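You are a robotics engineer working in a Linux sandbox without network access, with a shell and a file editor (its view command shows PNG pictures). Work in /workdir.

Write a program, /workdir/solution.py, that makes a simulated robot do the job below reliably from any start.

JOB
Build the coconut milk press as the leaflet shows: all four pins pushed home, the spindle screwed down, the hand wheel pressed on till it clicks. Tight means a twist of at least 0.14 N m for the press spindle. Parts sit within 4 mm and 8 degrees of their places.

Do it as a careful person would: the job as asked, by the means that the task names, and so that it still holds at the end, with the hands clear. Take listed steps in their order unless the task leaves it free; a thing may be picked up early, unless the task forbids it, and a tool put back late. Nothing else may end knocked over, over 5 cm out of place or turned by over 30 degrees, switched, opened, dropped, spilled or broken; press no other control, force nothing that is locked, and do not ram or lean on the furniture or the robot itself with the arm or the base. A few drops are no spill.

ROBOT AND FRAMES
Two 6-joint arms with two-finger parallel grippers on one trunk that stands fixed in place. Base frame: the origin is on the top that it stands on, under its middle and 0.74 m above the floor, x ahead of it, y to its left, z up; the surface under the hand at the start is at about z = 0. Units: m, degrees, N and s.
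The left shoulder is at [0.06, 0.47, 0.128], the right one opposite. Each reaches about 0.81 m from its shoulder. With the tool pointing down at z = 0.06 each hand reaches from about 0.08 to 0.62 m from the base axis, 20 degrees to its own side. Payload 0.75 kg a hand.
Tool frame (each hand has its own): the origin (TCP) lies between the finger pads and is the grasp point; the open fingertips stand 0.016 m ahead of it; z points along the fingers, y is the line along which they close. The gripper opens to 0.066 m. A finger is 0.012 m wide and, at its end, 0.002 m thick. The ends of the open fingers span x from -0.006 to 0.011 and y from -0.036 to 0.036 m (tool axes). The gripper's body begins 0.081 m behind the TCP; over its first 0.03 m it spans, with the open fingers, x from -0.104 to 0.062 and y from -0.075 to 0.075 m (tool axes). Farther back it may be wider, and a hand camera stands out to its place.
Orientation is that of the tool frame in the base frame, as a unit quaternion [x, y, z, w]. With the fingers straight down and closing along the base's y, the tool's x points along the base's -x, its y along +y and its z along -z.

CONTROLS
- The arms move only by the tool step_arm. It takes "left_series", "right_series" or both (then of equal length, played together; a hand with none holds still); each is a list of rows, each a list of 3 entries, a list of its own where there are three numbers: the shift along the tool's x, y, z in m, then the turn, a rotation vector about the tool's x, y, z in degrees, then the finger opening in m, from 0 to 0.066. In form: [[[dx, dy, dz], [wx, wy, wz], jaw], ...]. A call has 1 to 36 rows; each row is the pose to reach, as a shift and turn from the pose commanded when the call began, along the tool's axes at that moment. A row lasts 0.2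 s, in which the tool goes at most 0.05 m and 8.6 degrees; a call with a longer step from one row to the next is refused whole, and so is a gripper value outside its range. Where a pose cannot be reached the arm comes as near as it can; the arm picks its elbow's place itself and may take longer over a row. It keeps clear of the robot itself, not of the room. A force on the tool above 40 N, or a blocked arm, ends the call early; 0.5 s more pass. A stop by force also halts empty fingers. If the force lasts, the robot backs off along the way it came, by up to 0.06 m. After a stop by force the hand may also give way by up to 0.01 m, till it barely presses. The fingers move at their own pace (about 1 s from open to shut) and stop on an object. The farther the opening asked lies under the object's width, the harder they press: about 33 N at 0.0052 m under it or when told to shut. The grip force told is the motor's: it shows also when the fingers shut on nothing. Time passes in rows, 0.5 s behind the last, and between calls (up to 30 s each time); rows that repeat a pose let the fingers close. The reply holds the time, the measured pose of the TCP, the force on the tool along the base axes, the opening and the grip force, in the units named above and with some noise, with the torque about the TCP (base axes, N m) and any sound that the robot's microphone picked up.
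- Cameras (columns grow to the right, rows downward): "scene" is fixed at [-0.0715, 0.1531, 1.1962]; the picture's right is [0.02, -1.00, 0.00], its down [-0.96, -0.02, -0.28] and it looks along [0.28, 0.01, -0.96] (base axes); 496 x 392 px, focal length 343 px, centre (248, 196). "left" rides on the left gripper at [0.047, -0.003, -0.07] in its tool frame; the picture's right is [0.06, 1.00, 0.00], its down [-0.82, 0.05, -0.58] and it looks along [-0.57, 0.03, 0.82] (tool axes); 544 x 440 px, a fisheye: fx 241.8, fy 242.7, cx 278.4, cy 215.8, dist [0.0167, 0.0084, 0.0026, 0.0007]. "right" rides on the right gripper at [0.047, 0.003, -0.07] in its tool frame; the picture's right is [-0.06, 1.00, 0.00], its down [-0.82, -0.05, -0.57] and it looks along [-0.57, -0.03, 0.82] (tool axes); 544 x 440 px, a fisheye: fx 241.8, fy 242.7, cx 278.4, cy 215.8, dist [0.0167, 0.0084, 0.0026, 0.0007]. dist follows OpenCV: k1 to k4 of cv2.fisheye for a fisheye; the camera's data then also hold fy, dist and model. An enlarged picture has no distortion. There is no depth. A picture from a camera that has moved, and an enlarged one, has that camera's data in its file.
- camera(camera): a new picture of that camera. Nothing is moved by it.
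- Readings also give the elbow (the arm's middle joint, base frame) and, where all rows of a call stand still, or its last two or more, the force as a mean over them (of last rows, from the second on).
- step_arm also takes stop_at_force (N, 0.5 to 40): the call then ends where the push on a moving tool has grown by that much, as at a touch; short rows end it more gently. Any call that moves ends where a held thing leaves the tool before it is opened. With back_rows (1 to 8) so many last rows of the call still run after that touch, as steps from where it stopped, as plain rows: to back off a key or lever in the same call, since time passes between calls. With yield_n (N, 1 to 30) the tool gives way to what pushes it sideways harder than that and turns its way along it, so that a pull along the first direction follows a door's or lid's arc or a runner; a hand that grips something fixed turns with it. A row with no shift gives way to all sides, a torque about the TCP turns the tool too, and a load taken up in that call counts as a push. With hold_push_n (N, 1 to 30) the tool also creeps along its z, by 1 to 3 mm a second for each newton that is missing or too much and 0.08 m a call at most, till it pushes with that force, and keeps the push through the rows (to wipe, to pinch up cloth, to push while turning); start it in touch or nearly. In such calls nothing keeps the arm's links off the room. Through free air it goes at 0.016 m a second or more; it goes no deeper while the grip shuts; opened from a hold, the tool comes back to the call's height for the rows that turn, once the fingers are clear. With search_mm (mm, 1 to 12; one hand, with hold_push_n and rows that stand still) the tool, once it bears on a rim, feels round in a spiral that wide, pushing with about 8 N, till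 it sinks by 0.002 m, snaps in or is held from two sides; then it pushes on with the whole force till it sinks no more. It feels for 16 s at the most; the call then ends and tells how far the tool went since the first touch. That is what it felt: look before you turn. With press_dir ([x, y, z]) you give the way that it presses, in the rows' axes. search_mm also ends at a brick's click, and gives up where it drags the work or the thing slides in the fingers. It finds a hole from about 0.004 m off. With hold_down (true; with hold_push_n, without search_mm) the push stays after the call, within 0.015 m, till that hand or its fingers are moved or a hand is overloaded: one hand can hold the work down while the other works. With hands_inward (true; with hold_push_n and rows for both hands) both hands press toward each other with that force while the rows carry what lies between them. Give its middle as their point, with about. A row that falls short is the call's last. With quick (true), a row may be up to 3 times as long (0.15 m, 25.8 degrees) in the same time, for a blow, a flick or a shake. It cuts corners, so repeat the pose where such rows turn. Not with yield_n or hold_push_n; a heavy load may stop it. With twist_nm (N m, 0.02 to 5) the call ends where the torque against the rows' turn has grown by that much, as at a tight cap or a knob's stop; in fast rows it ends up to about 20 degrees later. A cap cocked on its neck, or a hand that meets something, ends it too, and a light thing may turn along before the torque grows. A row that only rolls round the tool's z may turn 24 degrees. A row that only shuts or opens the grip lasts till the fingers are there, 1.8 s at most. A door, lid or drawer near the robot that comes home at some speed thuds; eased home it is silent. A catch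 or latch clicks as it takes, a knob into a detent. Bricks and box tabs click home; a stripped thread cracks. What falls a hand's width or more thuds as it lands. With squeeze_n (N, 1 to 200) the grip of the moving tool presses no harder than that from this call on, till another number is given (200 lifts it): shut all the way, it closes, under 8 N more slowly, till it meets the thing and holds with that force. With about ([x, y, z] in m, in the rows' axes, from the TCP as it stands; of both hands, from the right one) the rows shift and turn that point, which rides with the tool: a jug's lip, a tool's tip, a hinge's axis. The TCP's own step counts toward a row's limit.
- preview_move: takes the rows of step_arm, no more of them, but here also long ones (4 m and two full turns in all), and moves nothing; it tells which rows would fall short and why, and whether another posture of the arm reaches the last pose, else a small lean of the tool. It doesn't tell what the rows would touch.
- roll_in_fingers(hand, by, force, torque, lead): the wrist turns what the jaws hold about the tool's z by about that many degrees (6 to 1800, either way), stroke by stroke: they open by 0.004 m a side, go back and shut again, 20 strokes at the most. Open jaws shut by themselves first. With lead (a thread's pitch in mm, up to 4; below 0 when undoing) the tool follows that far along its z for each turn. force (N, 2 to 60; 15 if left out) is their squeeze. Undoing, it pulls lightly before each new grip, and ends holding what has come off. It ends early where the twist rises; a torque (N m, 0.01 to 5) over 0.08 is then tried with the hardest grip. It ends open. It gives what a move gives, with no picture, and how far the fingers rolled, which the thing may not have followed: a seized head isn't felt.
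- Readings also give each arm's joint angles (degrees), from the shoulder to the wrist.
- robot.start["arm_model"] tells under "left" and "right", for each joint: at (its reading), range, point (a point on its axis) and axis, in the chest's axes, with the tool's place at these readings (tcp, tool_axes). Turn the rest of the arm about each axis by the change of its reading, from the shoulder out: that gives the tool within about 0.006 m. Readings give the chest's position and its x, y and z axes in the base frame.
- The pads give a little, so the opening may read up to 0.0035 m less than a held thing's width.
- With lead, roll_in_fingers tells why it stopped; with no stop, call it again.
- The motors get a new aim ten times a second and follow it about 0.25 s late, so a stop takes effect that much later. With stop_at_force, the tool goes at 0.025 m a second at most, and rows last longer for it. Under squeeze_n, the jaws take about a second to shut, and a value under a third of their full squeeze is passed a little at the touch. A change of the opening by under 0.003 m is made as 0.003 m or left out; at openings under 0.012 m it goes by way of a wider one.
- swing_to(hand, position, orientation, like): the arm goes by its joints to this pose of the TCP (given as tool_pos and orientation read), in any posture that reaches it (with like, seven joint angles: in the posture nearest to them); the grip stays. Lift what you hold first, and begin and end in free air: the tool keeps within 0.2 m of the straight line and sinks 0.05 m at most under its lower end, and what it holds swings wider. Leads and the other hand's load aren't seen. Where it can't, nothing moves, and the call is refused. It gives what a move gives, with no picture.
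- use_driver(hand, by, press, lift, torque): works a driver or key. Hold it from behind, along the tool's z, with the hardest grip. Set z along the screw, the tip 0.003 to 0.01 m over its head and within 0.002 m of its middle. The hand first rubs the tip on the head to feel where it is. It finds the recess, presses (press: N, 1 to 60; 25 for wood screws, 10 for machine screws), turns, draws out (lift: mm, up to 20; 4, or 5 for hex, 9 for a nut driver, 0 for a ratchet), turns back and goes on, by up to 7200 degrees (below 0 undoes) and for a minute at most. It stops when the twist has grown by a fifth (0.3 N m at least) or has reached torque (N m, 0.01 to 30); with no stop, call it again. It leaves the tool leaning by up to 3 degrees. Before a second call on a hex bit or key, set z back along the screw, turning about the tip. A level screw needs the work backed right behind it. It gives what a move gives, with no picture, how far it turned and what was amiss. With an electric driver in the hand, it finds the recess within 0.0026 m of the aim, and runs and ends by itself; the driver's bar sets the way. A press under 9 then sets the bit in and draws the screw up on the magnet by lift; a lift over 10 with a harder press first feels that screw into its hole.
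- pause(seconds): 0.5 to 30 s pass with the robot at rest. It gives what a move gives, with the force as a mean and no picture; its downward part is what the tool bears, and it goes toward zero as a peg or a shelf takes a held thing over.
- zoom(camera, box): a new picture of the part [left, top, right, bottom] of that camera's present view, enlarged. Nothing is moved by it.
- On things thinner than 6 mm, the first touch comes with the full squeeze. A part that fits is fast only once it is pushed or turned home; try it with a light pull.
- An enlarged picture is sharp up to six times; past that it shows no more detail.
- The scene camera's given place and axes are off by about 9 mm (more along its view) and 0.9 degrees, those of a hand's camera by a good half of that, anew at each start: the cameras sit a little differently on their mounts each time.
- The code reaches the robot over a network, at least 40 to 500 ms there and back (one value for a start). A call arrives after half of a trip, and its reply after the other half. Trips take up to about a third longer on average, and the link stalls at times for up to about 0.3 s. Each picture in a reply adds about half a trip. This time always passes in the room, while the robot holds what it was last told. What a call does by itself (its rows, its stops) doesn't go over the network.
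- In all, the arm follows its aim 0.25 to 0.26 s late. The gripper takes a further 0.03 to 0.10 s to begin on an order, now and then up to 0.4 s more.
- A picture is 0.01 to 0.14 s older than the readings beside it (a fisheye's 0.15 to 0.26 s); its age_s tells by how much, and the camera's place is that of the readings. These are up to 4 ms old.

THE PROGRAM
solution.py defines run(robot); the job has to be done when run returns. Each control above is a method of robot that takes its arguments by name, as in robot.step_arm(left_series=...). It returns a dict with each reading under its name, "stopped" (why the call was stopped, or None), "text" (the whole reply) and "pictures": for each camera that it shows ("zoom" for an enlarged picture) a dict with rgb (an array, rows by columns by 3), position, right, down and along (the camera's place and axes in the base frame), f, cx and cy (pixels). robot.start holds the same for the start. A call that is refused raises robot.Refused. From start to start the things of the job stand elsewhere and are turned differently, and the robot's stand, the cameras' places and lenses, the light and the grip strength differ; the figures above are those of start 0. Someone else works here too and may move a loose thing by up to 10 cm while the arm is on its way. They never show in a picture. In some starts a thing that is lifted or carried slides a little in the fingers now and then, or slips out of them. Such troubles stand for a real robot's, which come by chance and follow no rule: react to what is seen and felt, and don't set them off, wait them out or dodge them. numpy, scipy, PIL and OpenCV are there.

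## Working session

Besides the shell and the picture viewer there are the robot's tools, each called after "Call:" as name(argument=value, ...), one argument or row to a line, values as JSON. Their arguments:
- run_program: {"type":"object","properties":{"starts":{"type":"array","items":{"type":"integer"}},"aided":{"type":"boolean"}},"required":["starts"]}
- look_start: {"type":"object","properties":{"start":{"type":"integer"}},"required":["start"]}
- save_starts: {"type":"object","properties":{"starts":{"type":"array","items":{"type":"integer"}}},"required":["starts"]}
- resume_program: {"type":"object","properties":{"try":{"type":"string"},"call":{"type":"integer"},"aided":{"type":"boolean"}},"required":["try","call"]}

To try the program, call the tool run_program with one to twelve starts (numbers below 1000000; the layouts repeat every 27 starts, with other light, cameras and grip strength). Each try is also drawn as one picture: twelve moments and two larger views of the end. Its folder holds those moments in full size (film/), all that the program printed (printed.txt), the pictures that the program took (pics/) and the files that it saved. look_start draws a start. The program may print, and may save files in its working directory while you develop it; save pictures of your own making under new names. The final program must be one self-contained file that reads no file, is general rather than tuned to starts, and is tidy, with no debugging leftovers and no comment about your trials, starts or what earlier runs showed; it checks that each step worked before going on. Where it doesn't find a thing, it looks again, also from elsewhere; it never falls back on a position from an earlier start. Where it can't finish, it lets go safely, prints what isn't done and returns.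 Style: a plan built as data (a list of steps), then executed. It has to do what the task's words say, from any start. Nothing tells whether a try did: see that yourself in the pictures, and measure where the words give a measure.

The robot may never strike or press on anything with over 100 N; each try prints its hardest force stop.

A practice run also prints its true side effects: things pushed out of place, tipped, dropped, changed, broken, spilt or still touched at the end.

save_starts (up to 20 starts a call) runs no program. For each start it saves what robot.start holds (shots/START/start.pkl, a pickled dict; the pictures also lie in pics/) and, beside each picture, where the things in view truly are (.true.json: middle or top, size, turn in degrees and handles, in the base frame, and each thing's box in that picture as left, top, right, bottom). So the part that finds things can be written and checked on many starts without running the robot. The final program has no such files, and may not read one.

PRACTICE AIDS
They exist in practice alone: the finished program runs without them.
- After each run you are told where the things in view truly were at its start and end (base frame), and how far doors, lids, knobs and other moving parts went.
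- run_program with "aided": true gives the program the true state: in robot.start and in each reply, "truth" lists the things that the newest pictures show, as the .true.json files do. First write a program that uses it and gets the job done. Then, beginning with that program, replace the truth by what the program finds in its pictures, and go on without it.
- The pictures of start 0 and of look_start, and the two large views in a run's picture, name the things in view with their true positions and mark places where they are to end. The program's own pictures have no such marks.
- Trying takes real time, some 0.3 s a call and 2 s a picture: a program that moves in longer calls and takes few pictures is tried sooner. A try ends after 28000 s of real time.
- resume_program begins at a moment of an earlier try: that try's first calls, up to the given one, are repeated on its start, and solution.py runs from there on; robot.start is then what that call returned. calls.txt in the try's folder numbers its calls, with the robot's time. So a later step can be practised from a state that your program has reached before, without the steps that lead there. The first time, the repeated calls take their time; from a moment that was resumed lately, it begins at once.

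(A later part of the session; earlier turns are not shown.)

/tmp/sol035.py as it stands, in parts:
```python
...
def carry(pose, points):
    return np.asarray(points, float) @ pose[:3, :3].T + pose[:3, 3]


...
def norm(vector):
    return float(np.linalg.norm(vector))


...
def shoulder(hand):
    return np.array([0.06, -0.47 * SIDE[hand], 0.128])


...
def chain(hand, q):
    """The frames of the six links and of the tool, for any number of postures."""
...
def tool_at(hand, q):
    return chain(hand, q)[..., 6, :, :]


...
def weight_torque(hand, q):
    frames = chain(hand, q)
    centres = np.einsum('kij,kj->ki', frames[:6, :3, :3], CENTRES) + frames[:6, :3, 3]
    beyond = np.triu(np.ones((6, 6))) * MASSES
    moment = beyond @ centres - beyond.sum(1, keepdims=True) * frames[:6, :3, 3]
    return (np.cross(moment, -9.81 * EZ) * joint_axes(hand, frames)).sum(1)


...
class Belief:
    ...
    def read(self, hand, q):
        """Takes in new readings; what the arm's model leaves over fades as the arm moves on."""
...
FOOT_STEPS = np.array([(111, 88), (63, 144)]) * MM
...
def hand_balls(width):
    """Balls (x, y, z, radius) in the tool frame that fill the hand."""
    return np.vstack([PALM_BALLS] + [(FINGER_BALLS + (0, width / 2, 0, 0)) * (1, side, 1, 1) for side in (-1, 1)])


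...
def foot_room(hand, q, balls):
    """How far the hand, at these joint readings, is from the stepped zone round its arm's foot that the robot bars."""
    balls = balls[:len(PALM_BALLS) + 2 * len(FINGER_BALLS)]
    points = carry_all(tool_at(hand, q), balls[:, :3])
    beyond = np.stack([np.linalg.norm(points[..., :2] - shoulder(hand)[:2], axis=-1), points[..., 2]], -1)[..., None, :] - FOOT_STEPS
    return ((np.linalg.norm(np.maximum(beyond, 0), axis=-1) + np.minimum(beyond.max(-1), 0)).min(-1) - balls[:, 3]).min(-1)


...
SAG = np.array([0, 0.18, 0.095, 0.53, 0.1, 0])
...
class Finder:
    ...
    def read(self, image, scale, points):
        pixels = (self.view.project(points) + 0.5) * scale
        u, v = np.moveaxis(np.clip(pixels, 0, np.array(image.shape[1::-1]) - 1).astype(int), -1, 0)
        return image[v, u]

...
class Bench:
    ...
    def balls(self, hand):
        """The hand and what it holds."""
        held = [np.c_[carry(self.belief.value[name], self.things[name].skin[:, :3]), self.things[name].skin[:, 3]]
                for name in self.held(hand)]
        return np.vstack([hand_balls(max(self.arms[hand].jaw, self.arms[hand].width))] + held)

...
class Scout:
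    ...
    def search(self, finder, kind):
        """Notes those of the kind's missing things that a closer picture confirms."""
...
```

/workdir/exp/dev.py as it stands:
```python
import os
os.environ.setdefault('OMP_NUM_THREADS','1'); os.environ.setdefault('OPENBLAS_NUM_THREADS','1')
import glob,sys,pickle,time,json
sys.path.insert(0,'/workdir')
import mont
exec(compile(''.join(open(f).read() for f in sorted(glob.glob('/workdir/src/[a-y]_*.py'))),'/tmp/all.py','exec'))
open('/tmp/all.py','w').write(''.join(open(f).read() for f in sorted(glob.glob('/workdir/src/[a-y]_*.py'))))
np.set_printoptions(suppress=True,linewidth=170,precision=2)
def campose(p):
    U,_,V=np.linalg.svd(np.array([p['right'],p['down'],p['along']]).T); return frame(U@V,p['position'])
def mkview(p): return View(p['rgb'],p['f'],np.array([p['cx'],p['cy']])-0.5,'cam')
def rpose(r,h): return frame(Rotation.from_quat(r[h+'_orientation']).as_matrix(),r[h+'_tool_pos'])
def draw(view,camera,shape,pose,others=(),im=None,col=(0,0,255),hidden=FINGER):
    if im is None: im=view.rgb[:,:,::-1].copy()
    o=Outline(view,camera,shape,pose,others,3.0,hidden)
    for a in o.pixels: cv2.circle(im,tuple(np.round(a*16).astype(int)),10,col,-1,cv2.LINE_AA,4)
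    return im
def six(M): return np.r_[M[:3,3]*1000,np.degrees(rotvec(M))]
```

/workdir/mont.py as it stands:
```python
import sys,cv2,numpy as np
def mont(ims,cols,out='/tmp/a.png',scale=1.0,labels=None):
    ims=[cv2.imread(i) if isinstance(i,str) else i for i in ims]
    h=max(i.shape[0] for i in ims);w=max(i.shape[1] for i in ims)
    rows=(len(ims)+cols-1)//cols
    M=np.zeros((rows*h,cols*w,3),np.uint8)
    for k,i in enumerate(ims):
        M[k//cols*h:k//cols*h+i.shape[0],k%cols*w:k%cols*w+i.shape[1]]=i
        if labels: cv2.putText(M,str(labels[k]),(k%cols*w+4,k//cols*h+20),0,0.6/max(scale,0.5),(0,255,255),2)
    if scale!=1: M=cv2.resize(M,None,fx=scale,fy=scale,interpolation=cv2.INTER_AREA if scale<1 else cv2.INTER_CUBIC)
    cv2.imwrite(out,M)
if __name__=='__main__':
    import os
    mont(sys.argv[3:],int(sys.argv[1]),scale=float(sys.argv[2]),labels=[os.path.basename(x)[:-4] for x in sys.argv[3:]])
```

```bash
cd /workdir && awk '$1>=452 && $1<=500' runs/035_start6/log.txt | cut -c1-170; echo; awk '$1>=552 && $1<=590' runs/035_start29/log.txt | cut -c1-170; cat exp/off.py; sed -n 1,110p src/e_arm.py
```

```text
452   press 16.0 [-2.4 -1.2 -0.2] [-18.3, 1.8, -0.5]
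453   press 20.0 [-2.4 -1.1 -0.3] [-18.5, -2.7, 0.6]
454   press 24.0 [-2.3 -1.5 -0.2] [-24.9, 0.6, -1.1]
455   press 28.0 [-2.3 -0.9 -0.3] [-26.6, 2.9, -0.3]
456   press 32.0 [-2.1 -1.4  0. ] [-28.1, -1.5, 0.3]
459    see#240 left base q0.86 w376 s0.8 [ 0.3 -0.  -0.  -0.  -0.   0. ] 
460    see#241 left pin 1 q0.67 w87 s0.8 [ 0.2 -0.4  2.2  0.4  0.5 -0. ] 
460    offset pin 1 [ 0.  -0.7 -0.6] 0.7 deg
460 CHECKPOINT 9 call 460 clock 846.4 cpu 84 rss ['410640']
462    see#242 scene holder q0.86 w245 s0.2 [ 0. -0. -0.  0.  0. -0.] 
462    see#243 scene wheel q0.69 w97 s0.1 [-0. -0. -0.  0.  0.  0.] 
462 hops [('pin 2', 'l', 'base', 7.4, 100), ('pin 3', 'l', 'base', 13.8, 85), ('pin 4', 'l', 'base', 19.0, 65), ('pin 2', 'l', None, 9.3, 80), ('pin 3', 'l', None, 9.8, 7
462 go left 3 [  37.  -35.  155.   -9.   54. -122.] 0.022
463 TROUBLE the left arm fell short of its aim
465    see#244 scene holder q0.86 w245 s0.2 [ 0. -0. -0.  0.  0.  0.] 
465    see#245 scene wheel q0.70 w97 s0.1 [-0. -0. -0. -0.  0. -0.] 
465 hops [('pin 2', 'l', 'base', 7.8, 85), ('pin 3', 'l', 'base', 13.8, 85), ('pin 4', 'l', 'base', 19.0, 65), ('pin 2', 'l', None, 9.4, 80), ('pin 3', 'l', None, 9.8, 75
466 go left 3 [ 21. -24. 148.   4.  60.  35.] 0.022
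467 TROUBLE the left arm fell short of its aim
469    see#246 scene holder q0.87 w245 s0.2 [ 0. -0. -0.  0.  0.  0.] 
469    see#247 scene wheel q0.70 w97 s0.2 [-0. -0. -0.  0.  0.  0.] 
469 hops [('pin 2', 'l', 'base', 9.4, 100), ('pin 3', 'l', 'base', 13.8, 85), ('pin 4', 'l', 'base', 19.0, 65), ('pin 3', 'l', None, 9.8, 75), ('pin 4', 'l', None, 10.2, 
470 go left 2 [  37.  -35.  155.   -9.   54. -122.] 0.022
471 TROUBLE the left arm fell short of its aim
473    see#248 scene holder q0.86 w243 s0.2 [ 0. -0. -0.  0. -0.  0.] 
473    see#249 scene wheel q0.70 w97 s0.1 [-0.  0. -0.  0.  0.  0.] 
473 hops [('pin 2', 'l', 'base', 9.8, 85), ('pin 3', 'l', 'base', 13.8, 85), ('pin 4', 'l', 'base', 19.0, 65), ('pin 3', 'l', None, 9.8, 75), ('pin 4', 'l', None, 10.2, 6
474 go left 2 [ 21. -24. 148.   4.  60.  35.] 0.022
475 TROUBLE the left arm fell short of its aim
477    see#250 scene holder q0.87 w243 s0.2 [ 0. -0. -0.  0.  0.  0.] 
477    see#251 scene wheel q0.70 w97 s0.1 [ 0. -0. -0.  0.  0.  0.] 
477 hops [('pin 2', 'l', 'base', 11.4, 100), ('pin 3', 'l', 'base', 13.8, 85), ('pin 4', 'l', 'base', 19.0, 65), ('pin 3', 'l', None, 9.9, 75), ('pin 4', 'l', None, 10.2,
478 go left 2 [  3. -19. 146.   8.  67.  23.] 0.022
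479 TROUBLE the left arm fell short of its aim
481    see#252 scene holder q0.86 w243 s0.2 [ 0. -0. -0.  0. -0.  0.] 
481    see#253 scene wheel q0.70 w97 s0.1 [-0. -0. -0.  0.  0.  0.] 
481 hops [('pin 2', 'l', 'base', 11.4, 100), ('pin 3', 'l', 'base', 15.8, 85), ('pin 4', 'l', 'base', 19.0, 65), ('pin 4', 'l', None, 10.2, 65), ('pin 3', 'l', None, 10.9
482 go left 3 [ -8. -11. 141.   5.  74.   8.] 0.022
485    see#254 left pin 4 q0.72 w158 s1.5 [ 0.5  0.5 -1.  -0.5 -0.1 -0. ] 
488    see#255 left pin 4 q0.72 w154 s1.2 [ 0.4  0.1 -0.2  0.   0.  -0. ] 
492 at grasp [ 0.5 -0.4 -0.1 -0.1 -0.2 -0.1]
493 gripped 0.0164 32.5
495    see#256 left pin 4 q0.70 w139 s0.7 [ 0.5 -0.5 -0.3 -0.6  0.2  0. ] 
495 in hand [ 0.7 -0.1 -0.  -0.6  0.4 -0.1] 0.0164
496 go left 2 [ 49.   7. 123.  38.  54.  69.] 0.022
498    see#257 left pin 4 q0.73 w136 s0.2 [ 0.  -0.  -0.   0.1 -0.1  0. ] 
498      off [ 0.  -0.1 28.5] [-4.3, 4.2, -1.4]
499      off [ 0.4 -0.2 17.2] [1.9, -0.7, 0.8]
500      off [-0.1 -0.4  4.8] [1.6, -1.1, 1.0]

553    see#279 scene holder q0.92 w254 s0.4 [ 0.   0.1 -0.   0.   0.  -0. ] 
553    see#280 scene wheel q0.72 w94 s0.2 [ 0.  0.  0.  0. -0. -0.] 
553 hops [('pin 3', 'l', 'beam', 5.9, 85), ('pin 4', 'l', 'beam', 14.9, 70), ('pin 3', 'l', None, 10.0, 80), ('pin 4', 'l', None, 10.4, 65)]
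553 go left 3 [ 13. -28. 151.   4.  61.  38.] 0.022
556    see#281 left pin 3 q0.64 w168 s2.8 [ 1.8  2.9  0.2  2.3  0.2 -0. ] JOLT
559    see#282 left pin 3 q0.65 w165 s1.6 [ 0.5 -0.   0.3 -0.1  0.1  0. ] 
561 TROUBLE the left arm fell short of its aim
565    see#283 scene holder q0.92 w254 s0.3 [-0.   0.1 -0.   0.   0.  -0. ] 
565    see#284 scene wheel q0.73 w94 s0.2 [ 0.  0.  0.  0. -0. -0.] 
565    see#285 scene spindle q0.40 w56 s0.2 [ 0.  0. -0.  0. -0. -0.] 
565 hops [('pin 3', 'l', 'beam', 7.0, 85), ('pin 4', 'l', 'beam', 16.0, 70), ('pin 4', 'l', None, 10.4, 65), ('pin 3', 'l', None, 11.4, 80)]
566 go left 3 [  12.  -28.  151.    4.   61. -145.] 0.022
569    see#286 left pin 3 q0.62 w156 s1.8 [-0.2 -0.  -1.1 -0.1  0.1  0. ] 
572    see#287 left pin 3 q0.58 w159 s0.8 [-0.1  0.1 -0.1 -0.   0.1  0. ] 
575 TROUBLE the left arm fell short of its aim
579    see#288 scene holder q0.92 w254 s0.3 [-0.  0. -0.  0. -0.  0.] 
579    see#289 scene wheel q0.72 w94 s0.2 [ 0.  0.  0.  0.  0. -0.] 
579    see#290 scene spindle q0.41 w56 s0.2 [ 0.  0. -0.  0. -0. -0.] 
579 hops [('pin 3', 'l', 'beam', 8.1, 80), ('pin 4', 'l', 'beam', 16.0, 70), ('pin 4', 'l', None, 10.4, 65), ('pin 3', 'l', None, 12.2, 75)]
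580 go left 3 [  8. -24. 148.   6.  64.  30.] 0.022
583    see#291 left pin 3 q0.63 w164 s1.3 [ 0.6 -0.2  0.1 -0.   0.  -0. ] 
586    see#292 left pin 3 q0.64 w167 s1.0 [ 0.1  0.1  0.2 -0.  -0.  -0. ] 
589 at grasp [ 0.1 -0.2 -0.   0.2 -0.1 -0.2]
590 gripped 0.0165 32.8
exec(open('/workdir/exp/dev.py').read())
exec(open('/workdir/exp/devlog.py').read())
def log(*a): print(*a)
def load(path):
    register(); S=shared(); S['robot']=None
    class U(pickle.Unpickler):
        def persistent_load(s,k): return S[k]
    builder,_=U(open(path,'rb')).load(); builder.bench.clutter=Clutter(builder.bench.clutter.heights)
    return builder


# ---------------------------------------------------------------- the arms' joints (degrees)

SIDE = {'left': -1.0, 'right': 1.0}
OTHER = {'left': 'right', 'right': 'left'}
LINKS = np.array([(0, 0, 0), (0, 0, 0), (0.05955, 0, 0.3), (0, 0, 0.3), (0, 0, 0), (0, 0, 0), (0, 0, 0.1998)])
ROLLS = np.array([True, False, False, True, False, True])
LOWEST, HIGHEST = np.array([-150, -85, 22, -165, 10, -168]), np.array([150, 66, 160, 165, 121, 168])
MASSES = np.array([0, 0.79, 0.32, 0.41, 0.115, 0.85])
CENTRES = np.array([(0, 0, 0), (0, 0, 0.2), (0, 0, 0.106), (0, 0, -0.05), (0, 0, 0.047), (0.01, 0, 0.11)])


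def shoulder(hand):
    return np.array([0.06, -0.47 * SIDE[hand], 0.128])


def hinge(roll, degrees):
    """Rotations about z (a roll) or y, for any number of angles."""
    cos, sin = np.cos(np.radians(degrees)), np.sin(np.radians(degrees))
    i, j = (0, 1) if roll else (2, 0)
    result = np.tile(np.eye(4), np.shape(degrees) + (1, 1))
    result[..., i, i], result[..., j, j], result[..., j, i], result[..., i, j] = cos, cos, sin, -sin
    return result


def chain(hand, q):
    """The frames of the six links and of the tool, for any number of postures."""
    frames = [frame(None, shoulder(hand))]
    for k, roll in enumerate(ROLLS):
        link = hinge(roll, q[..., k] * (SIDE[hand] if roll else 1))
        link[..., :3, 3] = LINKS[k]
        frames.append(frames[-1] @ link)
    return np.stack(frames[1:] + [frames[-1] @ frame(None, LINKS[6])], -3)


def tool_at(hand, q):
    return chain(hand, q)[..., 6, :, :]


def posture(hand, tool):
    """The elbow-up postures that reach the tool poses; NaN where there is none."""
    side, upper, fore = SIDE[hand], norm(LINKS[2]), norm(LINKS[3])
    wrist = tool[..., :3, 3] - LINKS[6, 2] * tool[..., :3, 2] - shoulder(hand)
    reach = np.linalg.norm(wrist, axis=-1)
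    waist = np.degrees(np.arctan2(wrist[..., 1], wrist[..., 0]))
    with np.errstate(invalid='ignore'):
        lean = np.arccos(wrist[..., 2] / reach)
        first = np.degrees(lean - np.arccos((upper ** 2 + reach ** 2 - fore ** 2) / (2 * upper * reach))
                           - np.arctan2(LINKS[2, 0], LINKS[2, 2]))
        second = np.degrees(lean + np.arccos((fore ** 2 + reach ** 2 - upper ** 2) / (2 * fore * reach)))
    w = np.swapaxes(hinge(True, waist) @ hinge(False, second), -1, -2)[..., :3, :3] @ tool[..., :3, :3]
    rest = np.degrees([side * np.arctan2(w[..., 1, 2], w[..., 0, 2]), np.arccos(np.clip(w[..., 2, 2], -1, 1)),
                       side * np.arctan2(w[..., 2, 1], -w[..., 2, 0])])
    return np.stack([side * waist, first, second - first, *rest], -1)


def leeway(q):
    """How many degrees the postures stay inside the joints' useful range."""
    return np.nan_to_num(np.minimum(q - LOWEST, HIGHEST - q).min(-1), nan=-99.0)


def joint_axes(hand, frames):
    return np.where(ROLLS[:, None], SIDE[hand] * frames[:6, :3, 2], frames[:6, :3, 1])


def levers(hand, q):
    """The tool's shift and turn in the base frame for a radian of each joint."""
    frames = chain(hand, q)
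    axes = joint_axes(hand, frames)
    return np.c_[np.cross(axes, frames[6, :3, 3] - frames[:6, :3, 3]), axes].T


def weight_torque(hand, q):
    frames = chain(hand, q)
    centres = np.einsum('kij,kj->ki', frames[:6, :3, :3], CENTRES) + frames[:6, :3, 3]
    beyond = np.triu(np.ones((6, 6))) * MASSES
    moment = beyond @ centres - beyond.sum(1, keepdims=True) * frames[:6, :3, 3]
    return (np.cross(moment, -9.81 * EZ) * joint_axes(hand, frames)).sum(1)


def read_tool(reply, hand):
    return frame(Rotation.from_quat(reply[hand + '_orientation']).as_matrix(), reply[hand + '_tool_pos'])


def read_joints(reply, hand):
    """The joint readings, refined by the finer reading of the tool's place."""
    q, tool = np.delete(np.array(reply[hand + '_joint angles'], float), 2), read_tool(reply, hand)
    now = tool_at(hand, q)
    trust = np.r_[np.full(3, 1 / (0.06 * MM)), np.full(3, 1 / np.radians(0.05))]
    miss = np.r_[tool[:3, 3] - now[:3, 3], rotvec(tool[:3, :3] @ now[:3, :3].T)] * trust
    slope = np.radians(levers(hand, q)) * trust[:, None]
    return q + np.linalg.solve(slope.T @ slope + np.eye(6) / 0.05 ** 2, slope.T @ miss)


def read_camera(picture):
    u, _, v = np.linalg.svd(np.array([picture['right'], picture['down'], picture['along']], float).T)
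    return frame(u @ v, picture['position'])


# ---------------------------------------------------------------- what is believed, and how surely

JOINT_DOUBT = np.array([1.4, 0.7, 0.7, 3.2, 2.0, 2.8])
GIVE, GIVE_DOUBT = np.array([0, 0, -0.07, 0.15, 0.1, 0]), np.array([0.01, 0.04, 0.06, 0.2, 0.2, 0.1])
MOUNT_DOUBT, SLACK = doubt(np.array([5, 4, 3]), 0.4), doubt(0.4, 0.1)


class Belief:
    """A Kalman filter over the arms' errors and over frames that hang from one another."""
```

```bash
cd /workdir && ls exp/ && cat > /tmp/f1.py <<'EOF'
exec(open('/workdir/exp/dev.py').read())
import re,glob
np.set_printoptions(suppress=True,precision=1,linewidth=170)
for f in sorted(glob.glob('/workdir/runs/0[23]*/texts.txt')):
    if '032_' in f: continue
    t=open(f).read()
    for blk in t.split('\n#'):
        m=re.search(r'(left|right) hand out of reach.*',blk)
        if not m or 'meet the robot' not in m.group(0): continue
        h=m.group(1); q=np.delete(np.array(eval(re.search(h+r'_joint angles: (\[.*\])',blk).group(1))),2)
        w=float(re.search(h+r'_width: ([\d.]+)',blk).group(1))
        fr=chain(h,q); balls=hand_balls(w)
        pts=carry(fr[6],balls[:,:3]); rz=np.c_[np.linalg.norm(pts[:,:2]-shoulder(h)[:2],axis=1),pts[:,2]]
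        wr=fr[3][:3,3]
        print(f.split('/')[-2],blk.split()[0],h,q,'room %.1f'%(1000*foot_room(h,q,balls)),'wrist r,z',np.array([norm(wr[:2]-shoulder(h)[:2]),wr[2]])*1000,'tcp',fr[6][:3,3]*1000,'z',fr[6][:3,2].round(2)*100,m.group(0)[-50:])
EOF
python3 /tmp/f1.py
```

```text
cal_a.py
cal_b.py
cal_c.py
cal_d.py
cal_e.py
cal_f.py
carve.py
dev.py
devlog.py
e1.py
e2.py
e3.py
e4.py
e5.py
ed.py
edge.py
fd.py
fit_base.py
fit_parts.py
fr.py
fw.py
lf.py
lib0.py
off.py
pinb.py
plansim.py
pv.py
r1.py
r2.py
r3.py
r4.py
r5.py
r6.py
r7.py
r8.py
r9.py
refine.py
rematch.py
resume.txt
rf_base.py
rf_parts.py
s1.py
s2.py
selfc.py
show.py
sil.py
stats.py
stress.py
why.py
x1.py
x2.py
x3.py
023_start1 805 left [  43.1  -12.9  145.7    9.7   62.4 -147.2] room 6.2 wrist r,z [211.2 229.9] tcp [156.8 338.5  38.9] z [-29.   6. -96.] he robot's body; short by 0.003 m and 0.0 degrees)
023_start1 806 left [  43.3  -12.8  145.9    9.8   62.3 -147.2] room 5.2 wrist r,z [210.7 228.8] tcp [155.3 338.8  38. ] z [-29.   7. -95.] he robot's body; short by 0.003 m and 1.0 degrees)
023_start1 807 left [  43.3  -12.8  145.9    9.8   62.3 -147.2] room 5.2 wrist r,z [210.7 228.8] tcp [155.3 338.8  38. ] z [-29.   7. -95.] he robot's body; short by 0.006 m and 1.0 degrees)
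023_start1 808 left [  43.3  -12.8  145.9    9.8   62.3 -147.2] room 5.2 wrist r,z [210.7 228.8] tcp [155.3 338.8  38. ] z [-29.   7. -95.] he robot's body; short by 0.007 m and 1.0 degrees)
029_start1 855 left [  42.6  -12.9  145.5    9.8   62.9 -147.7] room 6.4 wrist r,z [211.9 230.7] tcp [157.5 339.2  40. ] z [-29.   6. -95.] he robot's body; short by 0.004 m and 0.0 degrees)
030_start2 589 left [  -4.7  -19.4  151.5    9.6   59.5 -163.4] room -0.0 wrist r,z [179.1 229.6] tcp [202.4 452.9  35.7] z [-18. -16. -97.] the robot's body; short by 0.01 m and 0.0 degrees)
030_start2 602 left [  -5.7  -20.1  150.9    9.3   61.1 -163.9] room 0.2 wrist r,z [179.9 234.2] tcp [202.3 455.8  40.4] z [-18. -16. -97.] he robot's body; short by 0.007 m and 0.0 degrees)
030_start2 615 left [  -5.3  -19.4  151.2    9.5   60.3 -163.5] room -0.3 wrist r,z [180.2 230.8] tcp [201.9 454.4  37.2] z [-19. -16. -97.] he robot's body; short by 0.003 m and 0.0 degrees)
030_start6 516 left [  6.5 -19.9 152.5   8.   55.7  26.9] room 1.1 wrist r,z [174.7 227.3] tcp [203.4 430.5  30.8] z [-15. -10. -98.] he robot's body; short by 0.003 m and 0.0 degrees)
035_start29 561 left [ 11.5 -23.7 153.9   7.8  51.5  34.9] room 5.6 wrist r,z [163.1 233. ] tcp [210.7 417.7  34.4] z [ -5. -10. -99.] he robot's body; short by 0.008 m and 0.0 degrees)
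035_start29 575 left [  12.3  -25.   154.1    7.5   52.3 -144.3] room 3.2 wrist r,z [160.  235.9] tcp [208.  416.6  37.2] z [ -4. -10. -99.] he robot's body; short by 0.009 m and 0.0 degrees)
035_start6 463 left [  37.7  -34.2  153.9   -8.    53.  -115.4] room -0.5 wrist r,z [141.2 261. ] tcp [206.  385.2  64.1] z [ 17.   1. -99.] he robot's body; short by 0.004 m and 0.0 degrees)
035_start6 467 left [  37.   -33.9  153.8   -7.6   53.3 -111.4] room -1.9 wrist r,z [142.2 260.7] tcp [205.7 386.7  63.5] z [ 16.   1. -99.] he robot's body; short by 0.001 m and 6.0 degrees)
035_start6 471 left [  37.   -33.8  153.6   -7.6   53.3 -111.3] room -1.0 wrist r,z [142.9 261.3] tcp [206.6 386.   64.2] z [ 16.   1. -99.] he robot's body; short by 0.004 m and 1.0 degrees)
035_start6 475 left [  36.7  -33.   153.2   -7.5   53.6 -105.4] room -1.6 wrist r,z [145.8 261.1] tcp [207.3 386.4  63.7] z [ 15.   2. -99.] he robot's body; short by 0.001 m and 6.0 degrees)
035_start6 479 left [  35.2  -32.9  152.9   -6.7   54.2 -100.7] room -1.2 wrist r,z [146.9 262.2] tcp [207.9 388.8  64.4] z [ 14.   2. -99.] he robot's body; short by 0.001 m and 4.0 degrees)
```

```bash
cd /workdir && cat > /tmp/f1.py <<'EOF'
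exec(open('/workdir/exp/dev.py').read())
import re,glob
np.set_printoptions(suppress=True,precision=1,linewidth=170)
for f in sorted(glob.glob('/workdir/runs/0[23]*/texts.txt')):
    if '032_' in f: continue
    t=open(f).read()
    for blk in t.split('\n#'):
        m=re.search(r'(left|right) hand out of reach.*',blk)
        if not m or 'meet the robot' not in m.group(0): continue
        h=m.group(1); q=np.delete(np.array(eval(re.search(h+r'_joint angles: (\[.*\])',blk).group(1))),2)
        w=float(re.search(h+r'_width: ([\d.]+)',blk).group(1))
        qc=q-SAG*weight_torque(h,q)
        balls=hand_balls(w)
        pts=carry(tool_at(h,qc),balls[:,:3]); rz=np.c_[np.linalg.norm(pts[:,:2]-shoulder(h)[:2],axis=1),pts[:,2]]
        b=rz[:,None]-FOOT_STEPS; d=np.linalg.norm(np.maximum(b,0),axis=-1)+np.minimum(b.max(-1),0)-balls[:,3:]
        i,j=np.unravel_index(d.argmin(),d.shape)
        print(f.split('/')[-2],blk.split()[0],'w',w,'room %.1f'%(1000*foot_room(h,q,balls)),'cmd room %.1f'%(1000*foot_room(h,qc,balls)),qc-q,'ball',balls[i]*1000,'step',j,'rz',rz[i]*1000)
EOF
python3 /tmp/f1.py; cat exp/pv.py | head -60; ls runs/032_start14
```

```text
023_start1 805 w 0.0659 room 6.2 cmd room 8.2 [ 0.  -0.4 -0.3  0.   0.   0. ] ball [-16. -48. -40.  12.] step 0 rz [131.2  85.5]
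023_start1 806 w 0.0659 room 5.2 cmd room 7.1 [ 0.  -0.4 -0.3  0.   0.   0. ] ball [-16. -48. -40.  12.] step 0 rz [130.1  84.6]
023_start1 807 w 0.0659 room 5.2 cmd room 7.1 [ 0.  -0.4 -0.3  0.   0.   0. ] ball [-16. -48. -40.  12.] step 0 rz [130.1  84.6]
023_start1 808 w 0.0659 room 5.2 cmd room 7.1 [ 0.  -0.4 -0.3  0.   0.   0. ] ball [-16. -48. -40.  12.] step 0 rz [130.1  84.6]
029_start1 855 w 0.0659 room 6.4 cmd room 8.4 [ 0.  -0.4 -0.3  0.   0.   0. ] ball [-16. -48. -40.  12.] step 0 rz [131.4  86.5]
030_start2 589 w 0.0266 room -0.0 cmd room 2.0 [ 0.  -0.3 -0.3  0.   0.   0. ] ball [-16.  -28.3 -40.   12. ] step 0 rz [125.   78.1]
030_start2 602 w 0.0266 room 0.2 cmd room 2.1 [ 0.  -0.3 -0.3  0.   0.   0. ] ball [-16.  -28.3 -40.   12. ] step 0 rz [125.1  82.9]
030_start2 615 w 0.0266 room -0.3 cmd room 1.7 [ 0.  -0.3 -0.3  0.   0.   0. ] ball [-16.  -28.3 -40.   12. ] step 0 rz [124.7  79.7]
030_start6 516 w 0.0269 room 1.1 cmd room 3.0 [ 0.  -0.3 -0.3  0.1  0.   0. ] ball [ 16.   28.4 -40.   12. ] step 0 rz [126.   73.7]
035_start29 561 w 0.027 room 5.6 cmd room 7.7 [ 0.  -0.2 -0.3  0.1  0.   0. ] ball [ 16.   28.5 -40.   12. ] step 0 rz [130.7  75.3]
035_start29 575 w 0.027 room 3.2 cmd room 5.4 [ 0.  -0.3 -0.3  0.  -0.   0. ] ball [-16.  -28.5 -40.   12. ] step 0 rz [128.4  78. ]
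035_start6 463 w 0.0659 room -0.5 cmd room 2.1 [ 0.  -0.2 -0.4 -0.1 -0.   0. ] ball [-16. -48. -40.  12.] step 0 rz [118.5 100. ]
035_start6 467 w 0.0659 room -1.9 cmd room 0.5 [ 0.  -0.2 -0.4 -0.1 -0.   0. ] ball [-16. -48. -40.  12.] step 0 rz [116.4  99.3]
035_start6 471 w 0.0659 room -1.0 cmd room 1.5 [ 0.  -0.2 -0.4 -0.1 -0.   0. ] ball [-16. -48. -40.  12.] step 0 rz [117.4  99.9]
035_start6 475 w 0.0659 room -1.6 cmd room 0.9 [ 0.  -0.2 -0.4 -0.1 -0.   0. ] ball [-16. -48. -40.  12.] step 0 rz [116.9  99.5]
035_start6 479 w 0.0659 room -1.2 cmd room 1.2 [ 0.  -0.2 -0.4 -0.1 -0.   0. ] ball [-16. -48. -40.  12.] step 0 rz [116.  100.2]


def run(robot):
    bench=Bench(robot); arm=bench.arms['left']; rng=np.random.default_rng(1); out=[]
    R=bench.link.robot
    for bearing in (-100,-55,-10):
        base=frame(None,shoulder('left')*(1,1,0))@turn(EZ,bearing)
        bench.go('left',posture('left',base@shift(0.24,0,0.33)@DOWN)); arm.grip(0.04)
        n=0
        while n<500:
            r=rng.uniform(0.115,0.19); z=rng.choice([0.014,0.014,0.014,0.025,0.055,0.12]); tilt=rng.uniform(0,60)
            T=base@turn(EZ,rng.uniform(-15,15))@shift(r,0,z)@turn(EZ,rng.uniform(0,360))@turn(EY,tilt)@DOWN@turn(EZ,rng.uniform(0,360))@frame(None,-PAD)
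            q=posture('left',T)
            if not np.isfinite(q).all() or abs(q[3])>100 or abs(q[5])>130 or q[4]>128 or q[2]>168: continue
            p=carry(T,hand_balls(0.04)[:,:3]); b=hand_balls(0.04)[:,3]
            if (p[:,2]-b).min()<-0.005: continue
            d=(FOOT.distance(p-shoulder('left')*(1,1,0))-b).min()
            if d>0.05 or d<-0.012: continue
            far=moved(T,base[:3,0]*0.06+0.04*EZ)
            steps=[untwist(inv(arm.aim)@P) for P in (far,T)]
            rows=[[s[:3].tolist(),np.degrees(s[3:]).tolist(),0.04] for s in steps]
            try: t=R.preview_move(left_series=rows)['text']
            except R.Refused as e: t='REFUSED '+str(e)
            out.append((T,q,d,t)); n+=1
    pickle.dump(out,open('pv.pkl','wb'))
calls.txt
film
film.png
log.txt
pics
printed.txt
pv.pkl
solution.py
```

```bash
cd /workdir && for p in "18 400 432" "36 545 572" "38 212 240"; do set -- $p; echo "== $1"; awk -v a=$2 -v b=$3 '$1>=a && $1<=b' runs/035_start$1/log.txt | cut -c1-170; done
```

```text
== 18
400 gripped 0.0164 32.0
402    see#230 left pin 1 q0.62 w147 s1.0 [-0.5  0.3  1.   0.5  1.1 -0. ] 
402 in hand [-0.7  0.6  1.3  0.3  0.7 -0.1] 0.0164
402 go left 3 [  70.   35.   74.  -11.   67. -106.] 0.022
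405    see#231 left pin 1 q0.67 w148 s0.4 [-0.2  0.   0.  -0.   0.1 -0. ] 
406    see#232 left base q0.83 w309 s1.5 [ 0.1 -0.6 -0.2 -0.1 -0.1 -0. ] 
408    see#233 left pin 1 q0.64 w149 s0.2 [-0.  -0.   0.  -0.1  0.  -0. ] 
409    see#234 left base q0.81 w331 s0.8 [ 0.1  0.   0.1 -0.  -0.1 -0. ] 
411 hover [0. 0. 0.]
411      off [-26.   -0.6   0.1] [-3.9, 9.9, -2.3]
412      off [-20.7   0.5  -0.9] [-4.4, 7.8, -2.7]
413    see#235 left pin 1 q0.61 w136 s0.3 [ 0.  -0.  -0.1 -0.   0.2 -0. ] 
413      off [-21.5  -1.   -1.2] [-4.4, 7.8, -2.7]
414    see#236 left pin 1 q0.61 w138 s0.2 [ 0.1 -0.  -0.  -0.   0.  -0. ] 
415    see#237 left base q0.79 w400 s1.7 [-0.1 -0.  -0.1  0.1  0.1 -0. ] 
415      off [-21.5  -1.1  -0.9] [-4.4, 7.8, -2.7]
417    see#238 left pin 1 q0.65 w148 s0.6 [-0.1  0.   0.1  0.  -0.2 -0. ] 
418    see#239 left base q0.80 w342 s0.8 [ 0.   0.  -0.1 -0.  -0.  -0. ] 
422 TROUBLE something holds the left arm up
424    see#240 left pin 1 q0.66 w140 s0.1 [-0.1  0.   0.   0.   0.1 -0. ] 
424 go left 3 [ 68.  10. 113.   3.  62.  22.] 0.022
426    see#241 left pin 1 q0.47 w149 s0.3 [ 0.1  0.  -0.  -0.1 -0.1 -0. ] 
426      off [-0.1 -1.1 26.9] [0.6, -3.1, 0.9]
427      off [-0.8 -0.2 15.4] [-1.0, 2.4, -0.9]
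428      off [0.2 1.  3.6] [-0.6, 2.2, -0.6]
429      off [ 0.3  0.6 -0.1] [0.8, -2.2, 6.2]
== 36
547    see#282 left pin 4 q0.64 w185 s0.5 [ 0.  -0.1  0.1 -0.   0.   0. ] 
549 at grasp [-0.2 -0.3  0.3  0.2  0.2  0.1]
550 gripped 0.0166 31.2
552    see#283 left pin 4 q0.59 w150 s0.6 [ 0.7  0.2  0.2 -0.  -0.7  0. ] 
552 in hand [ 0.3  0.5  0.2 -0.1 -0.9  0.2] 0.0166
552 go left 3 [60. 26. 64. 13. 81. 58.] 0.022
555    see#284 left pin 4 q0.63 w156 s0.6 [ 0.2 -0.  -0.   0.   0.1  0. ] 
556    see#285 left beam q0.57 w230 s1.9 [ 1.  -0.2 -0.3 -0.1 -0.1 -0. ] 
558    see#286 left pin 4 q0.65 w154 s0.2 [ 0.  0. -0.  0. -0.  0.] 
559    see#287 left beam q0.63 w195 s0.8 [ 0.1 -0.1 -0.1 -0.   0.   0. ] 
563 TROUBLE something holds the left arm up
565    see#288 left pin 4 q0.63 w151 s0.1 [ 0.1 -0.   0.  -0.1 -0.1  0. ] 
565 go left 2 [ 72.  21.  98.  -3.  72. -17.] 0.022
567    see#289 left pin 4 q0.64 w147 s0.4 [-0.1  0.1 -0.   0.1  0.1  0. ] 
567      off [-0.6  1.6 27.3] [-0.2, 1.5, -2.2]
568      off [ 0.5  0.5 15.7] [-0.5, 0.3, -0.2]
569      off [0.3 0.9 3.8] [0.3, -0.2, 0.5]
570      off [0.6 0.9 0.1] [0.2, 0.6, 0.8]
== 38
212    see#142 right sleeve q0.82 w236 s1.1 [ 0.  -0.3 -0.2 -0.1  0.   0. ] 
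215 at grasp [ 0.1 -0.7  0.2  0.2  0.3  0.2]
216 gripped 0.0031 33.0
218    see#143 right sleeve q0.80 w183 s1.8 [-1.5 -2.5  2.1 -1.4 -1.3 -0. ] 
218 in hand [-1.7 -1.6  2.  -1.1 -1.5 -0. ] 0.0031
218 go right 3 [ 59.  43.  45.  10.  65. -17.] 0.022
221    see#144 right sleeve q0.75 w186 s0.6 [ 0.2 -0.1  0.2 -0.2 -0.2  0. ] 
222    see#145 right disc q0.53 w179 s1.0 [ 0.4  0.2 -0.3  0.  -0.   0. ] 
224    see#146 right sleeve q0.76 w185 s0.2 [ 0.  0.  0. -0. -0.  0.] 
225    see#147 right disc q0.61 w168 s0.8 [-0.1 -0.1 -0.1  0.   0.  -0. ] 
229 TROUBLE something holds the right arm up
231    see#148 right sleeve q0.75 w182 s0.1 [ 0.3 -0.   0.1 -0.1 -0.2  0. ] 
231 go right 3 [ 39.  16. 102.  28.  42. -53.] 0.022
233    see#149 right sleeve q0.72 w187 s0.3 [ 0.1 -0.   0.1 -0.  -0.1  0. ] 
233      off [ 0.5 -0.8 23.7] [4.3, 2.8, -3.1]
234      off [-1.   0.8 12.6] [2.2, 1.4, 1.3]
235      off [-0.7 -0.7  0.7] [-0.7, -0.5, -0.5]
239 go right 2 [ 56.  28.  62.   4.  65. -45.] 0.022
```

```bash
cd /workdir && awk '$1>=335 && $1<=600' runs/035_start38/log.txt | grep -v "scene" | cut -c1-150 | head -150
```

```text
336 hops [('upright 1', 'l', 'base', 5.2, 30), ('upright 2', 'l', 'base', 4.3, 30)]
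336 go left 3 [ 18.  11.  93. -17.  51.  35.] 0.022
338    see#211 left upright 2 q0.34 w241 s1.8 [-1.   1.2  0.1  0.   0.   0. ] 
341    see#212 left upright 2 q0.40 w239 s3.3 [-0.2  0.9  0.4 -0.1 -0.  -0.4] 
344 at grasp [ 0.2 -0.5 -0.7  0.   0.2  0.1]
345 gripped 0.029 33.1
347    see#213 left upright 2 q0.44 w207 s1.3 [ 1.7  0.5 -0.4 -1.7 -0.   2.2] JOLT
347 in hand [ 2.4  0.4 -1.6 -1.8 -0.2  2.1] 0.029
347 go left 4 [ 47.  29.  59.  24.  69. -50.] 0.022
350    see#214 left upright 2 q0.33 w292 s0.8 [ 0.3  0.4  0.2  0.1 -0.  -0.9] 
351 PURSUE upright 2 q0.37 [  3.7   1.7   2.5   2.7  -0.3 -14.6]
352    see#215 left base q0.79 w267 s1.6 [-0.   0.3 -0.6  0.1 -0.1 -0. ] 
354    see#216 left upright 2 q0.34 w292 s0.5 [-0.   0.3 -0.1  0.1  0.  -0.1] 
355 PURSUE upright 2 q0.44 [ -0.2  -8.9 -15.2   2.   -0.  -11.7]
355    see#217 left upright 2 q0.46 w241 s0.2 [ 0.2 -0.3 -0.1 -0.1 -0.  -0.6] 
355 TROUBLE the upright 2 has slid in the fingers
357    see#218 left upright 2 q0.39 w259 s0.4 [-0.1  0.2  0.8  0.1  0.   0.3] 
358 PURSUE upright 2 q0.40 [ 0.9 -1.9  0.1 -0.7 -0.2 -2.1]
358 go left 3 [ 74.  -7. 114.   3.  43.  -6.] 0.022
360    see#219 left upright 2 q0.39 w311 s0.7 [ 0.4 -0.8  0.1 -0.3 -0.1 -0.2] 
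361 PURSUE upright 2 q0.40 [ 0.7 -1.5 -0.2 -0.6 -0.2 -1.8]
361      off [ 0.4  1.9 26. ] [-0.5, 0.4, -3.1]
362      off [-0.1 -3.  14.6] [0.8, -4.4, 2.5]
363      off [ 0.3 -2.8  3.1] [0.8, -1.7, 1.7]
364      off [ 1.8 -2.3  0.5] [-0.5, 0.0, -1.3]
368 go left 3 [ 50.  16.  74.  -0.  76. -36.] 0.022
370    see#220 left sleeve q0.84 w267 s1.1 [ 0.3 -0.  -0.2 -0.1  0.1  0. ] 
371    see#221 left plunger q0.62 w178 s1.3 [-0.1  0.3 -0.2  0.   0.1 -0. ] 
371    offset plunger [-1.3  0.3 -0.1] 0.0 deg
371 go left 2 [ 40.   4.  86.  11.  76. -28.] 0.022
373    see#222 left base q0.69 w848 s1.1 [ 0.2  0.5 -0.3  0.1 -0.   0. ] 
374    see#223 left pan q0.76 w355 s2.3 [-0.3  0.1  0.5 -0.   0.1  0. ] 
374    offset pan [ 0.1 -1.1  0.4] 0.3 deg
374 go left 2 [58. 16. 87. -0. 72. 45.] 0.022
376    see#224 left base q0.69 w657 s1.2 [-0.3 -0.3  0.1 -0.  -0.1 -0. ] 
377    see#225 left cup q0.75 w191 s2.2 [-0.4  0.4 -0.1 -0.  -0.  -0. ] 
377    offset cup [ 0.1  0.  -0. ] 0.1 deg
381 hops [('upright 1', 'l', 'base', 4.3, 30), ('upright 2', 'l', 'base', 4.7, 30), ('upright 2', 'r', 'base', 2.8, 30)]
381 go left 3 [-90. -19.  90.  -0. 109.   0.] 0.022
383 go right 3 [ 75.  14.  88.  12.  51. -26.] 0.022
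386    see#234 right upright 2 q0.37 w326 s2.3 [-2.  -0.2 -1.4  0.4  0.1  6.3] JOLT
389    see#235 right upright 2 q0.47 w323 s3.0 [-2.3  5.2 -0.4 -0.3  0.1  2. ] JOLT
393 at grasp [-0.   0.3  0.6 -0.1  0.1 -0. ]
394 gripped 0.0292 32.7
396    see#236 right upright 2 q0.45 w263 s2.0 [ 2.5  0.1  2.2  0.4 -0.9  0.8] 
396 in hand [ 2.5 -0.2  2.5  0.2 -0.9  0.7] 0.0292
396 go right 3 [ 47.  27.  62.  20.  68. -46.] 0.022
398    see#237 right upright 2 q0.40 w273 s0.4 [-0.3  0.   0.   0.1  0.1 -0.3] 
399 PURSUE upright 2 q0.39 [-0.2  3.6  0.1  2.   0.2  0.6]
400    see#238 right base q0.73 w717 s1.5 [ 0.5  0.6  0.1  0.1 -0.1  0. ] 
402    see#239 right upright 2 q0.39 w283 s1.8 [ 0.2  1.1  0.   0.6 -0.1 -0.6] 
403 PURSUE upright 2 q0.39 [ 0.1  0.1  0.1  0.3 -0.   0.5]
404    see#240 right base q0.70 w741 s1.3 [ 0.1  0.  -0.3  0.1 -0.   0. ] 
410 hover [0. 0. 0.]
410      off [ 0.  -0.  31.4] [-1.4, -0.5, -4.2]
411      off [ 0.4  2.  30.1] [3.2, 3.3, 2.9]
412      off [ 0.4  2.  30.2] [5.5, 6.2, 4.8]
413      off [-0.2  0.3 30.2] [-6.2, -5.6, -2.3]
414      off [ 0.7  2.1 30. ] [2.0, 2.7, 1.5]
415    see#241 right upright 2 q0.43 w282 s0.9 [-0.6  0.2  0.1  0.1  0.2 -0.1] 
416    see#242 right base q0.68 w747 s1.1 [ 0.1  0.2  0.   0.1 -0.  -0. ] 
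416      off [ 2.8  2.  29.8] [2.0, 2.7, 1.5]
418    see#243 right upright 2 q0.40 w288 s0.5 [-0.2 -0.1  0.  -0.   0.1 -0.2] 
419 PURSUE upright 2 q0.44 [-0.  -2.5  4.1 -1.3 -0.1 -0.8]
420    see#244 right base q0.70 w717 s0.8 [ 0.1 -0.1  0.1  0.  -0.   0. ] 
424 hover [0.  0.1 0. ]
424      off [ 0.5 -0.3 32.2] [5.0, 5.9, 1.8]
425      off [-0.2  2.1 30.2] [6.7, 5.2, 6.9]
426      off [-0.5  1.8 30.3] [-4.9, -4.2, -1.5]
427      off [-0.6  1.6 30.3] [-4.6, -5.1, -2.2]
428      off [-0.5  1.7 30.3] [-4.0, -3.0, -0.1]
429    see#245 right upright 2 q0.39 w286 s1.6 [-0.7  0.6 -0.   0.2  0.4  0.2] 
430 PURSUE upright 2 q0.39 [  0.2  -7.  -23.6  -4.4  -0.    0.3]
431    see#246 right base q0.68 w723 s1.4 [ 0.2  0.1 -0.2  0.1 -0.   0. ] 
431      off [ 2.1  1.3 29.7] [-4.0, -3.0, -0.1]
433    see#247 right upright 2 q0.39 w289 s1.3 [ 0.3  0.8 -0.   0.4 -0.1  0. ] 
434 PURSUE upright 2 q0.44 [-0.1 -1.8  3.9 -0.9 -0.  -0.8]
435    see#248 right base q0.72 w686 s0.9 [-0.2 -0.  -0.1  0.  -0.   0. ] 
437 hover [0.  0.1 0. ]
437      off [-0.3  0.1 32.5] [-6.8, -6.9, -5.3]
438      off [ 0.6  1.6 30.3] [2.9, 1.0, 1.7]
439      off [ 0.5  1.6 30.3] [1.7, -0.4, 2.1]
440      off [ 0.5  1.6 30.3] [1.3, 0.3, 2.9]
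441      off [ 0.3  1.8 30.3] [-4.7, -4.7, -2.0]
442    see#249 right upright 2 q0.40 w285 s0.8 [-0.3  0.1 -0.  -0.   0.2  0.1] 
443 PURSUE upright 2 q0.40 [ 0.  -0.8  4.  -0.4 -0.   0.3]
444    see#250 right base q0.69 w716 s1.5 [-0.1  0.3  0.3  0.1  0.  -0. ] 
444      off [ 2.2  1.7 29.9] [-4.7, -4.7, -2.0]
446    see#251 right upright 2 q0.42 w283 s1.8 [ 0.1  1.2 -0.   0.5 -0.1 -0. ] 
447    see#252 right base q0.71 w690 s1.4 [ 0.3  0.2 -0.2  0.  -0.  -0. ] 
450 hover [0.  1.5 0. ]
450      off [ 0.1  1.3 32.5] [3.3, 2.4, 0.8]
451      off [-0.4  2.2 30.1] [-2.3, -2.6, 2.7]
452      off [ 0.4  3.2 30.2] [5.8, 7.1, 3.7]
453      off [ 0.5  3.4 30.1] [4.1, 4.9, 4.8]
454      off [ 0.1  2.8 30.1] [-5.2, -4.1, -0.8]
455    see#253 right upright 2 q0.42 w290 s1.6 [-0.2  1.   0.1  0.4  0.1  0.2] 
456    see#254 right base q0.71 w688 s1.0 [ 0.3  0.  -0.1  0.  -0.   0. ] 
456      off [ 1.9  1.9 29.6] [-5.2, -4.1, -0.8]
458    see#255 right upright 2 q0.42 w286 s0.7 [ 0.2 -0.3  0.1 -0.1 -0.1  0.1] 
459    see#256 right base q0.72 w663 s0.6 [-0.1  0.   0.   0.  -0.   0. ] 
466 hover [ 1.3 -0.6 -0. ]
466      off [ 0.6 -0.8 31.9] [-5.2, -5.9, -5.3]
467      off [ 2.2  1.7 30.2] [0.1, -0.7, -0.5]
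468      off [ 2.2  1.7 30.1] [9.0, 7.6, 9.3]
469      off [ 0.9  0.3 30.3] [-7.3, -7.1, -1.8]
470      off [ 0.9  0.6 30.3] [0.9, 0.3, 2.3]
471    see#257 right upright 2 q0.39 w284 s0.8 [ 0.1 -0.5  0.  -0.2 -0.  -0.1] 
472 PURSUE upright 2 q0.42 [ 0.1  2.9  0.1  1.6 -0.1 -0.5]
473    see#258 right base q0.71 w698 s1.1 [ 0.   0.2  0.   0.1 -0.   0. ] 
473      off [ 2.5  1.3 29.8] [0.9, 0.3, 2.3]
475    see#259 right upright 2 q0.39 w289 s1.1 [ 0.   0.8 -0.   0.3  0.   0. ] 
476 PURSUE upright 2 q0.40 [ 0.1 -1.3  3.8 -0.6 -0.   0.2]
477    see#260 right base q0.72 w675 s0.7 [ 0.  -0.  -0.1  0.  -0.  -0. ] 
486 hover [-1.3 -0.7 -0. ]
486      off [-1.5 -1.1 30.9] [1.7, 1.9, -0.1]
487      off [ 0.8  0.5 30.1] [7.0, 5.4, 6.2]
488      off [-0.1  0.2 30.1] [-3.3, -3.8, 0.0]
489      off [-0.6 -0.3 30.1] [-2.9, -3.1, -0.7]
490      off [-0.5 -0.2 30.1] [-3.0, -4.0, -1.5]
491    see#261 right upright 2 q0.39 w288 s0.4 [ 0.1  0.1  0.   0.1 -0.   0.2] 
492 PURSUE upright 2 q0.44 [ 0.2  1.7  0.1  1.  -0.2 -0.2]
493    see#262 right base q0.71 w693 s1.3 [ 0.1  0.1 -0.2  0.1 -0.   0. ] 
493      off [ 0.9  0.1 29.7] [-3.0, -4.0, -1.5]
495    see#263 right upright 2 q0.40 w285 s1.4 [-0.1  0.9 -0.   0.4  0.1  0.3] 
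496 PURSUE upright 2 q0.38 [ 0.1 -2.2  3.9 -1.1 -0.1 -0.3]
497    see#264 right base q0.74 w643 s0.3 [ 0.1 -0.   0.  -0.  -0.  -0. ] 
503 hover [ 0.  -2.2 -0. ]
503      off [-0.4 -2.  31.8] [-2.9, -2.4, -2.3]
504      off [ 0.2 -0.5 30.4] [6.5, 5.7, 5.5]
505      off [ 0.2 -0.4 30.4] [0.0, 0.7, 0.4]
506      off [ 0.2 -0.5 30.4] [0.4, 1.2, 1.2]
507      off [ 0.2 -0.4 30.4] [0.9, 1.8, 2.7]
508    see#265 right upright 2 q0.41 w288 s1.5 [ 0.3  1.  -0.   0.5 -0.2 -0. ] 
509 PURSUE upright 2 q0.44 [-0.1  0.5  0.   0.3  0.   0.2]
510    see#266 right base q0.72 w670 s1.3 [ 0.   0.2  0.3  0.1 -0.   0. ] 
510      off [ 1.6 -0.9 29.7] [0.9, 1.8, 2.7]
512    see#267 right upright 2 q0.38 w286 s0.5 [ 0.1 -0.3 -0.  -0.2 -0.   0. ] 
513 PURSUE upright 2 q0.38 [ -1.7  -4.2 -24.1  -3.4   0.3  -5. ]
514    see#268 right base q0.73 w633 s1.2 [-0.1 -0.  -0.3  0.  -0.  -0. ] 
522 hover [1.8 1.1 0. ]
522      off [ 1.2  1.  31.7] [-1.0, -1.6, -4.3]
523      off [ 2.7  2.3 30. ] [2.1, 1.2, -0.5]
524      off [ 2.3  1.9 30.3] [1.1, -0.3, 2.1]
525      off [ 2.2  1.9 30.3] [-0.3, -0.8, 1.4]
526      off [ 2.2  2.  30.3] [1.9, 1.3, 2.5]
527    see#269 right upright 2 q0.40 w284 s1.1 [-0.1  0.7  0.   0.4  0.  -0.1] 
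528 PURSUE upright 2 q0.43 [-0.4  3.2  0.1  1.7  0.2 -0. ]
529    see#270 right base q0.72 w673 s0.8 [ 0.2  0.  -0.1  0.  -0.   0. ] 
529      off [ 3.8  1.7 29.6] [1.9, 1.3, 2.5]
```

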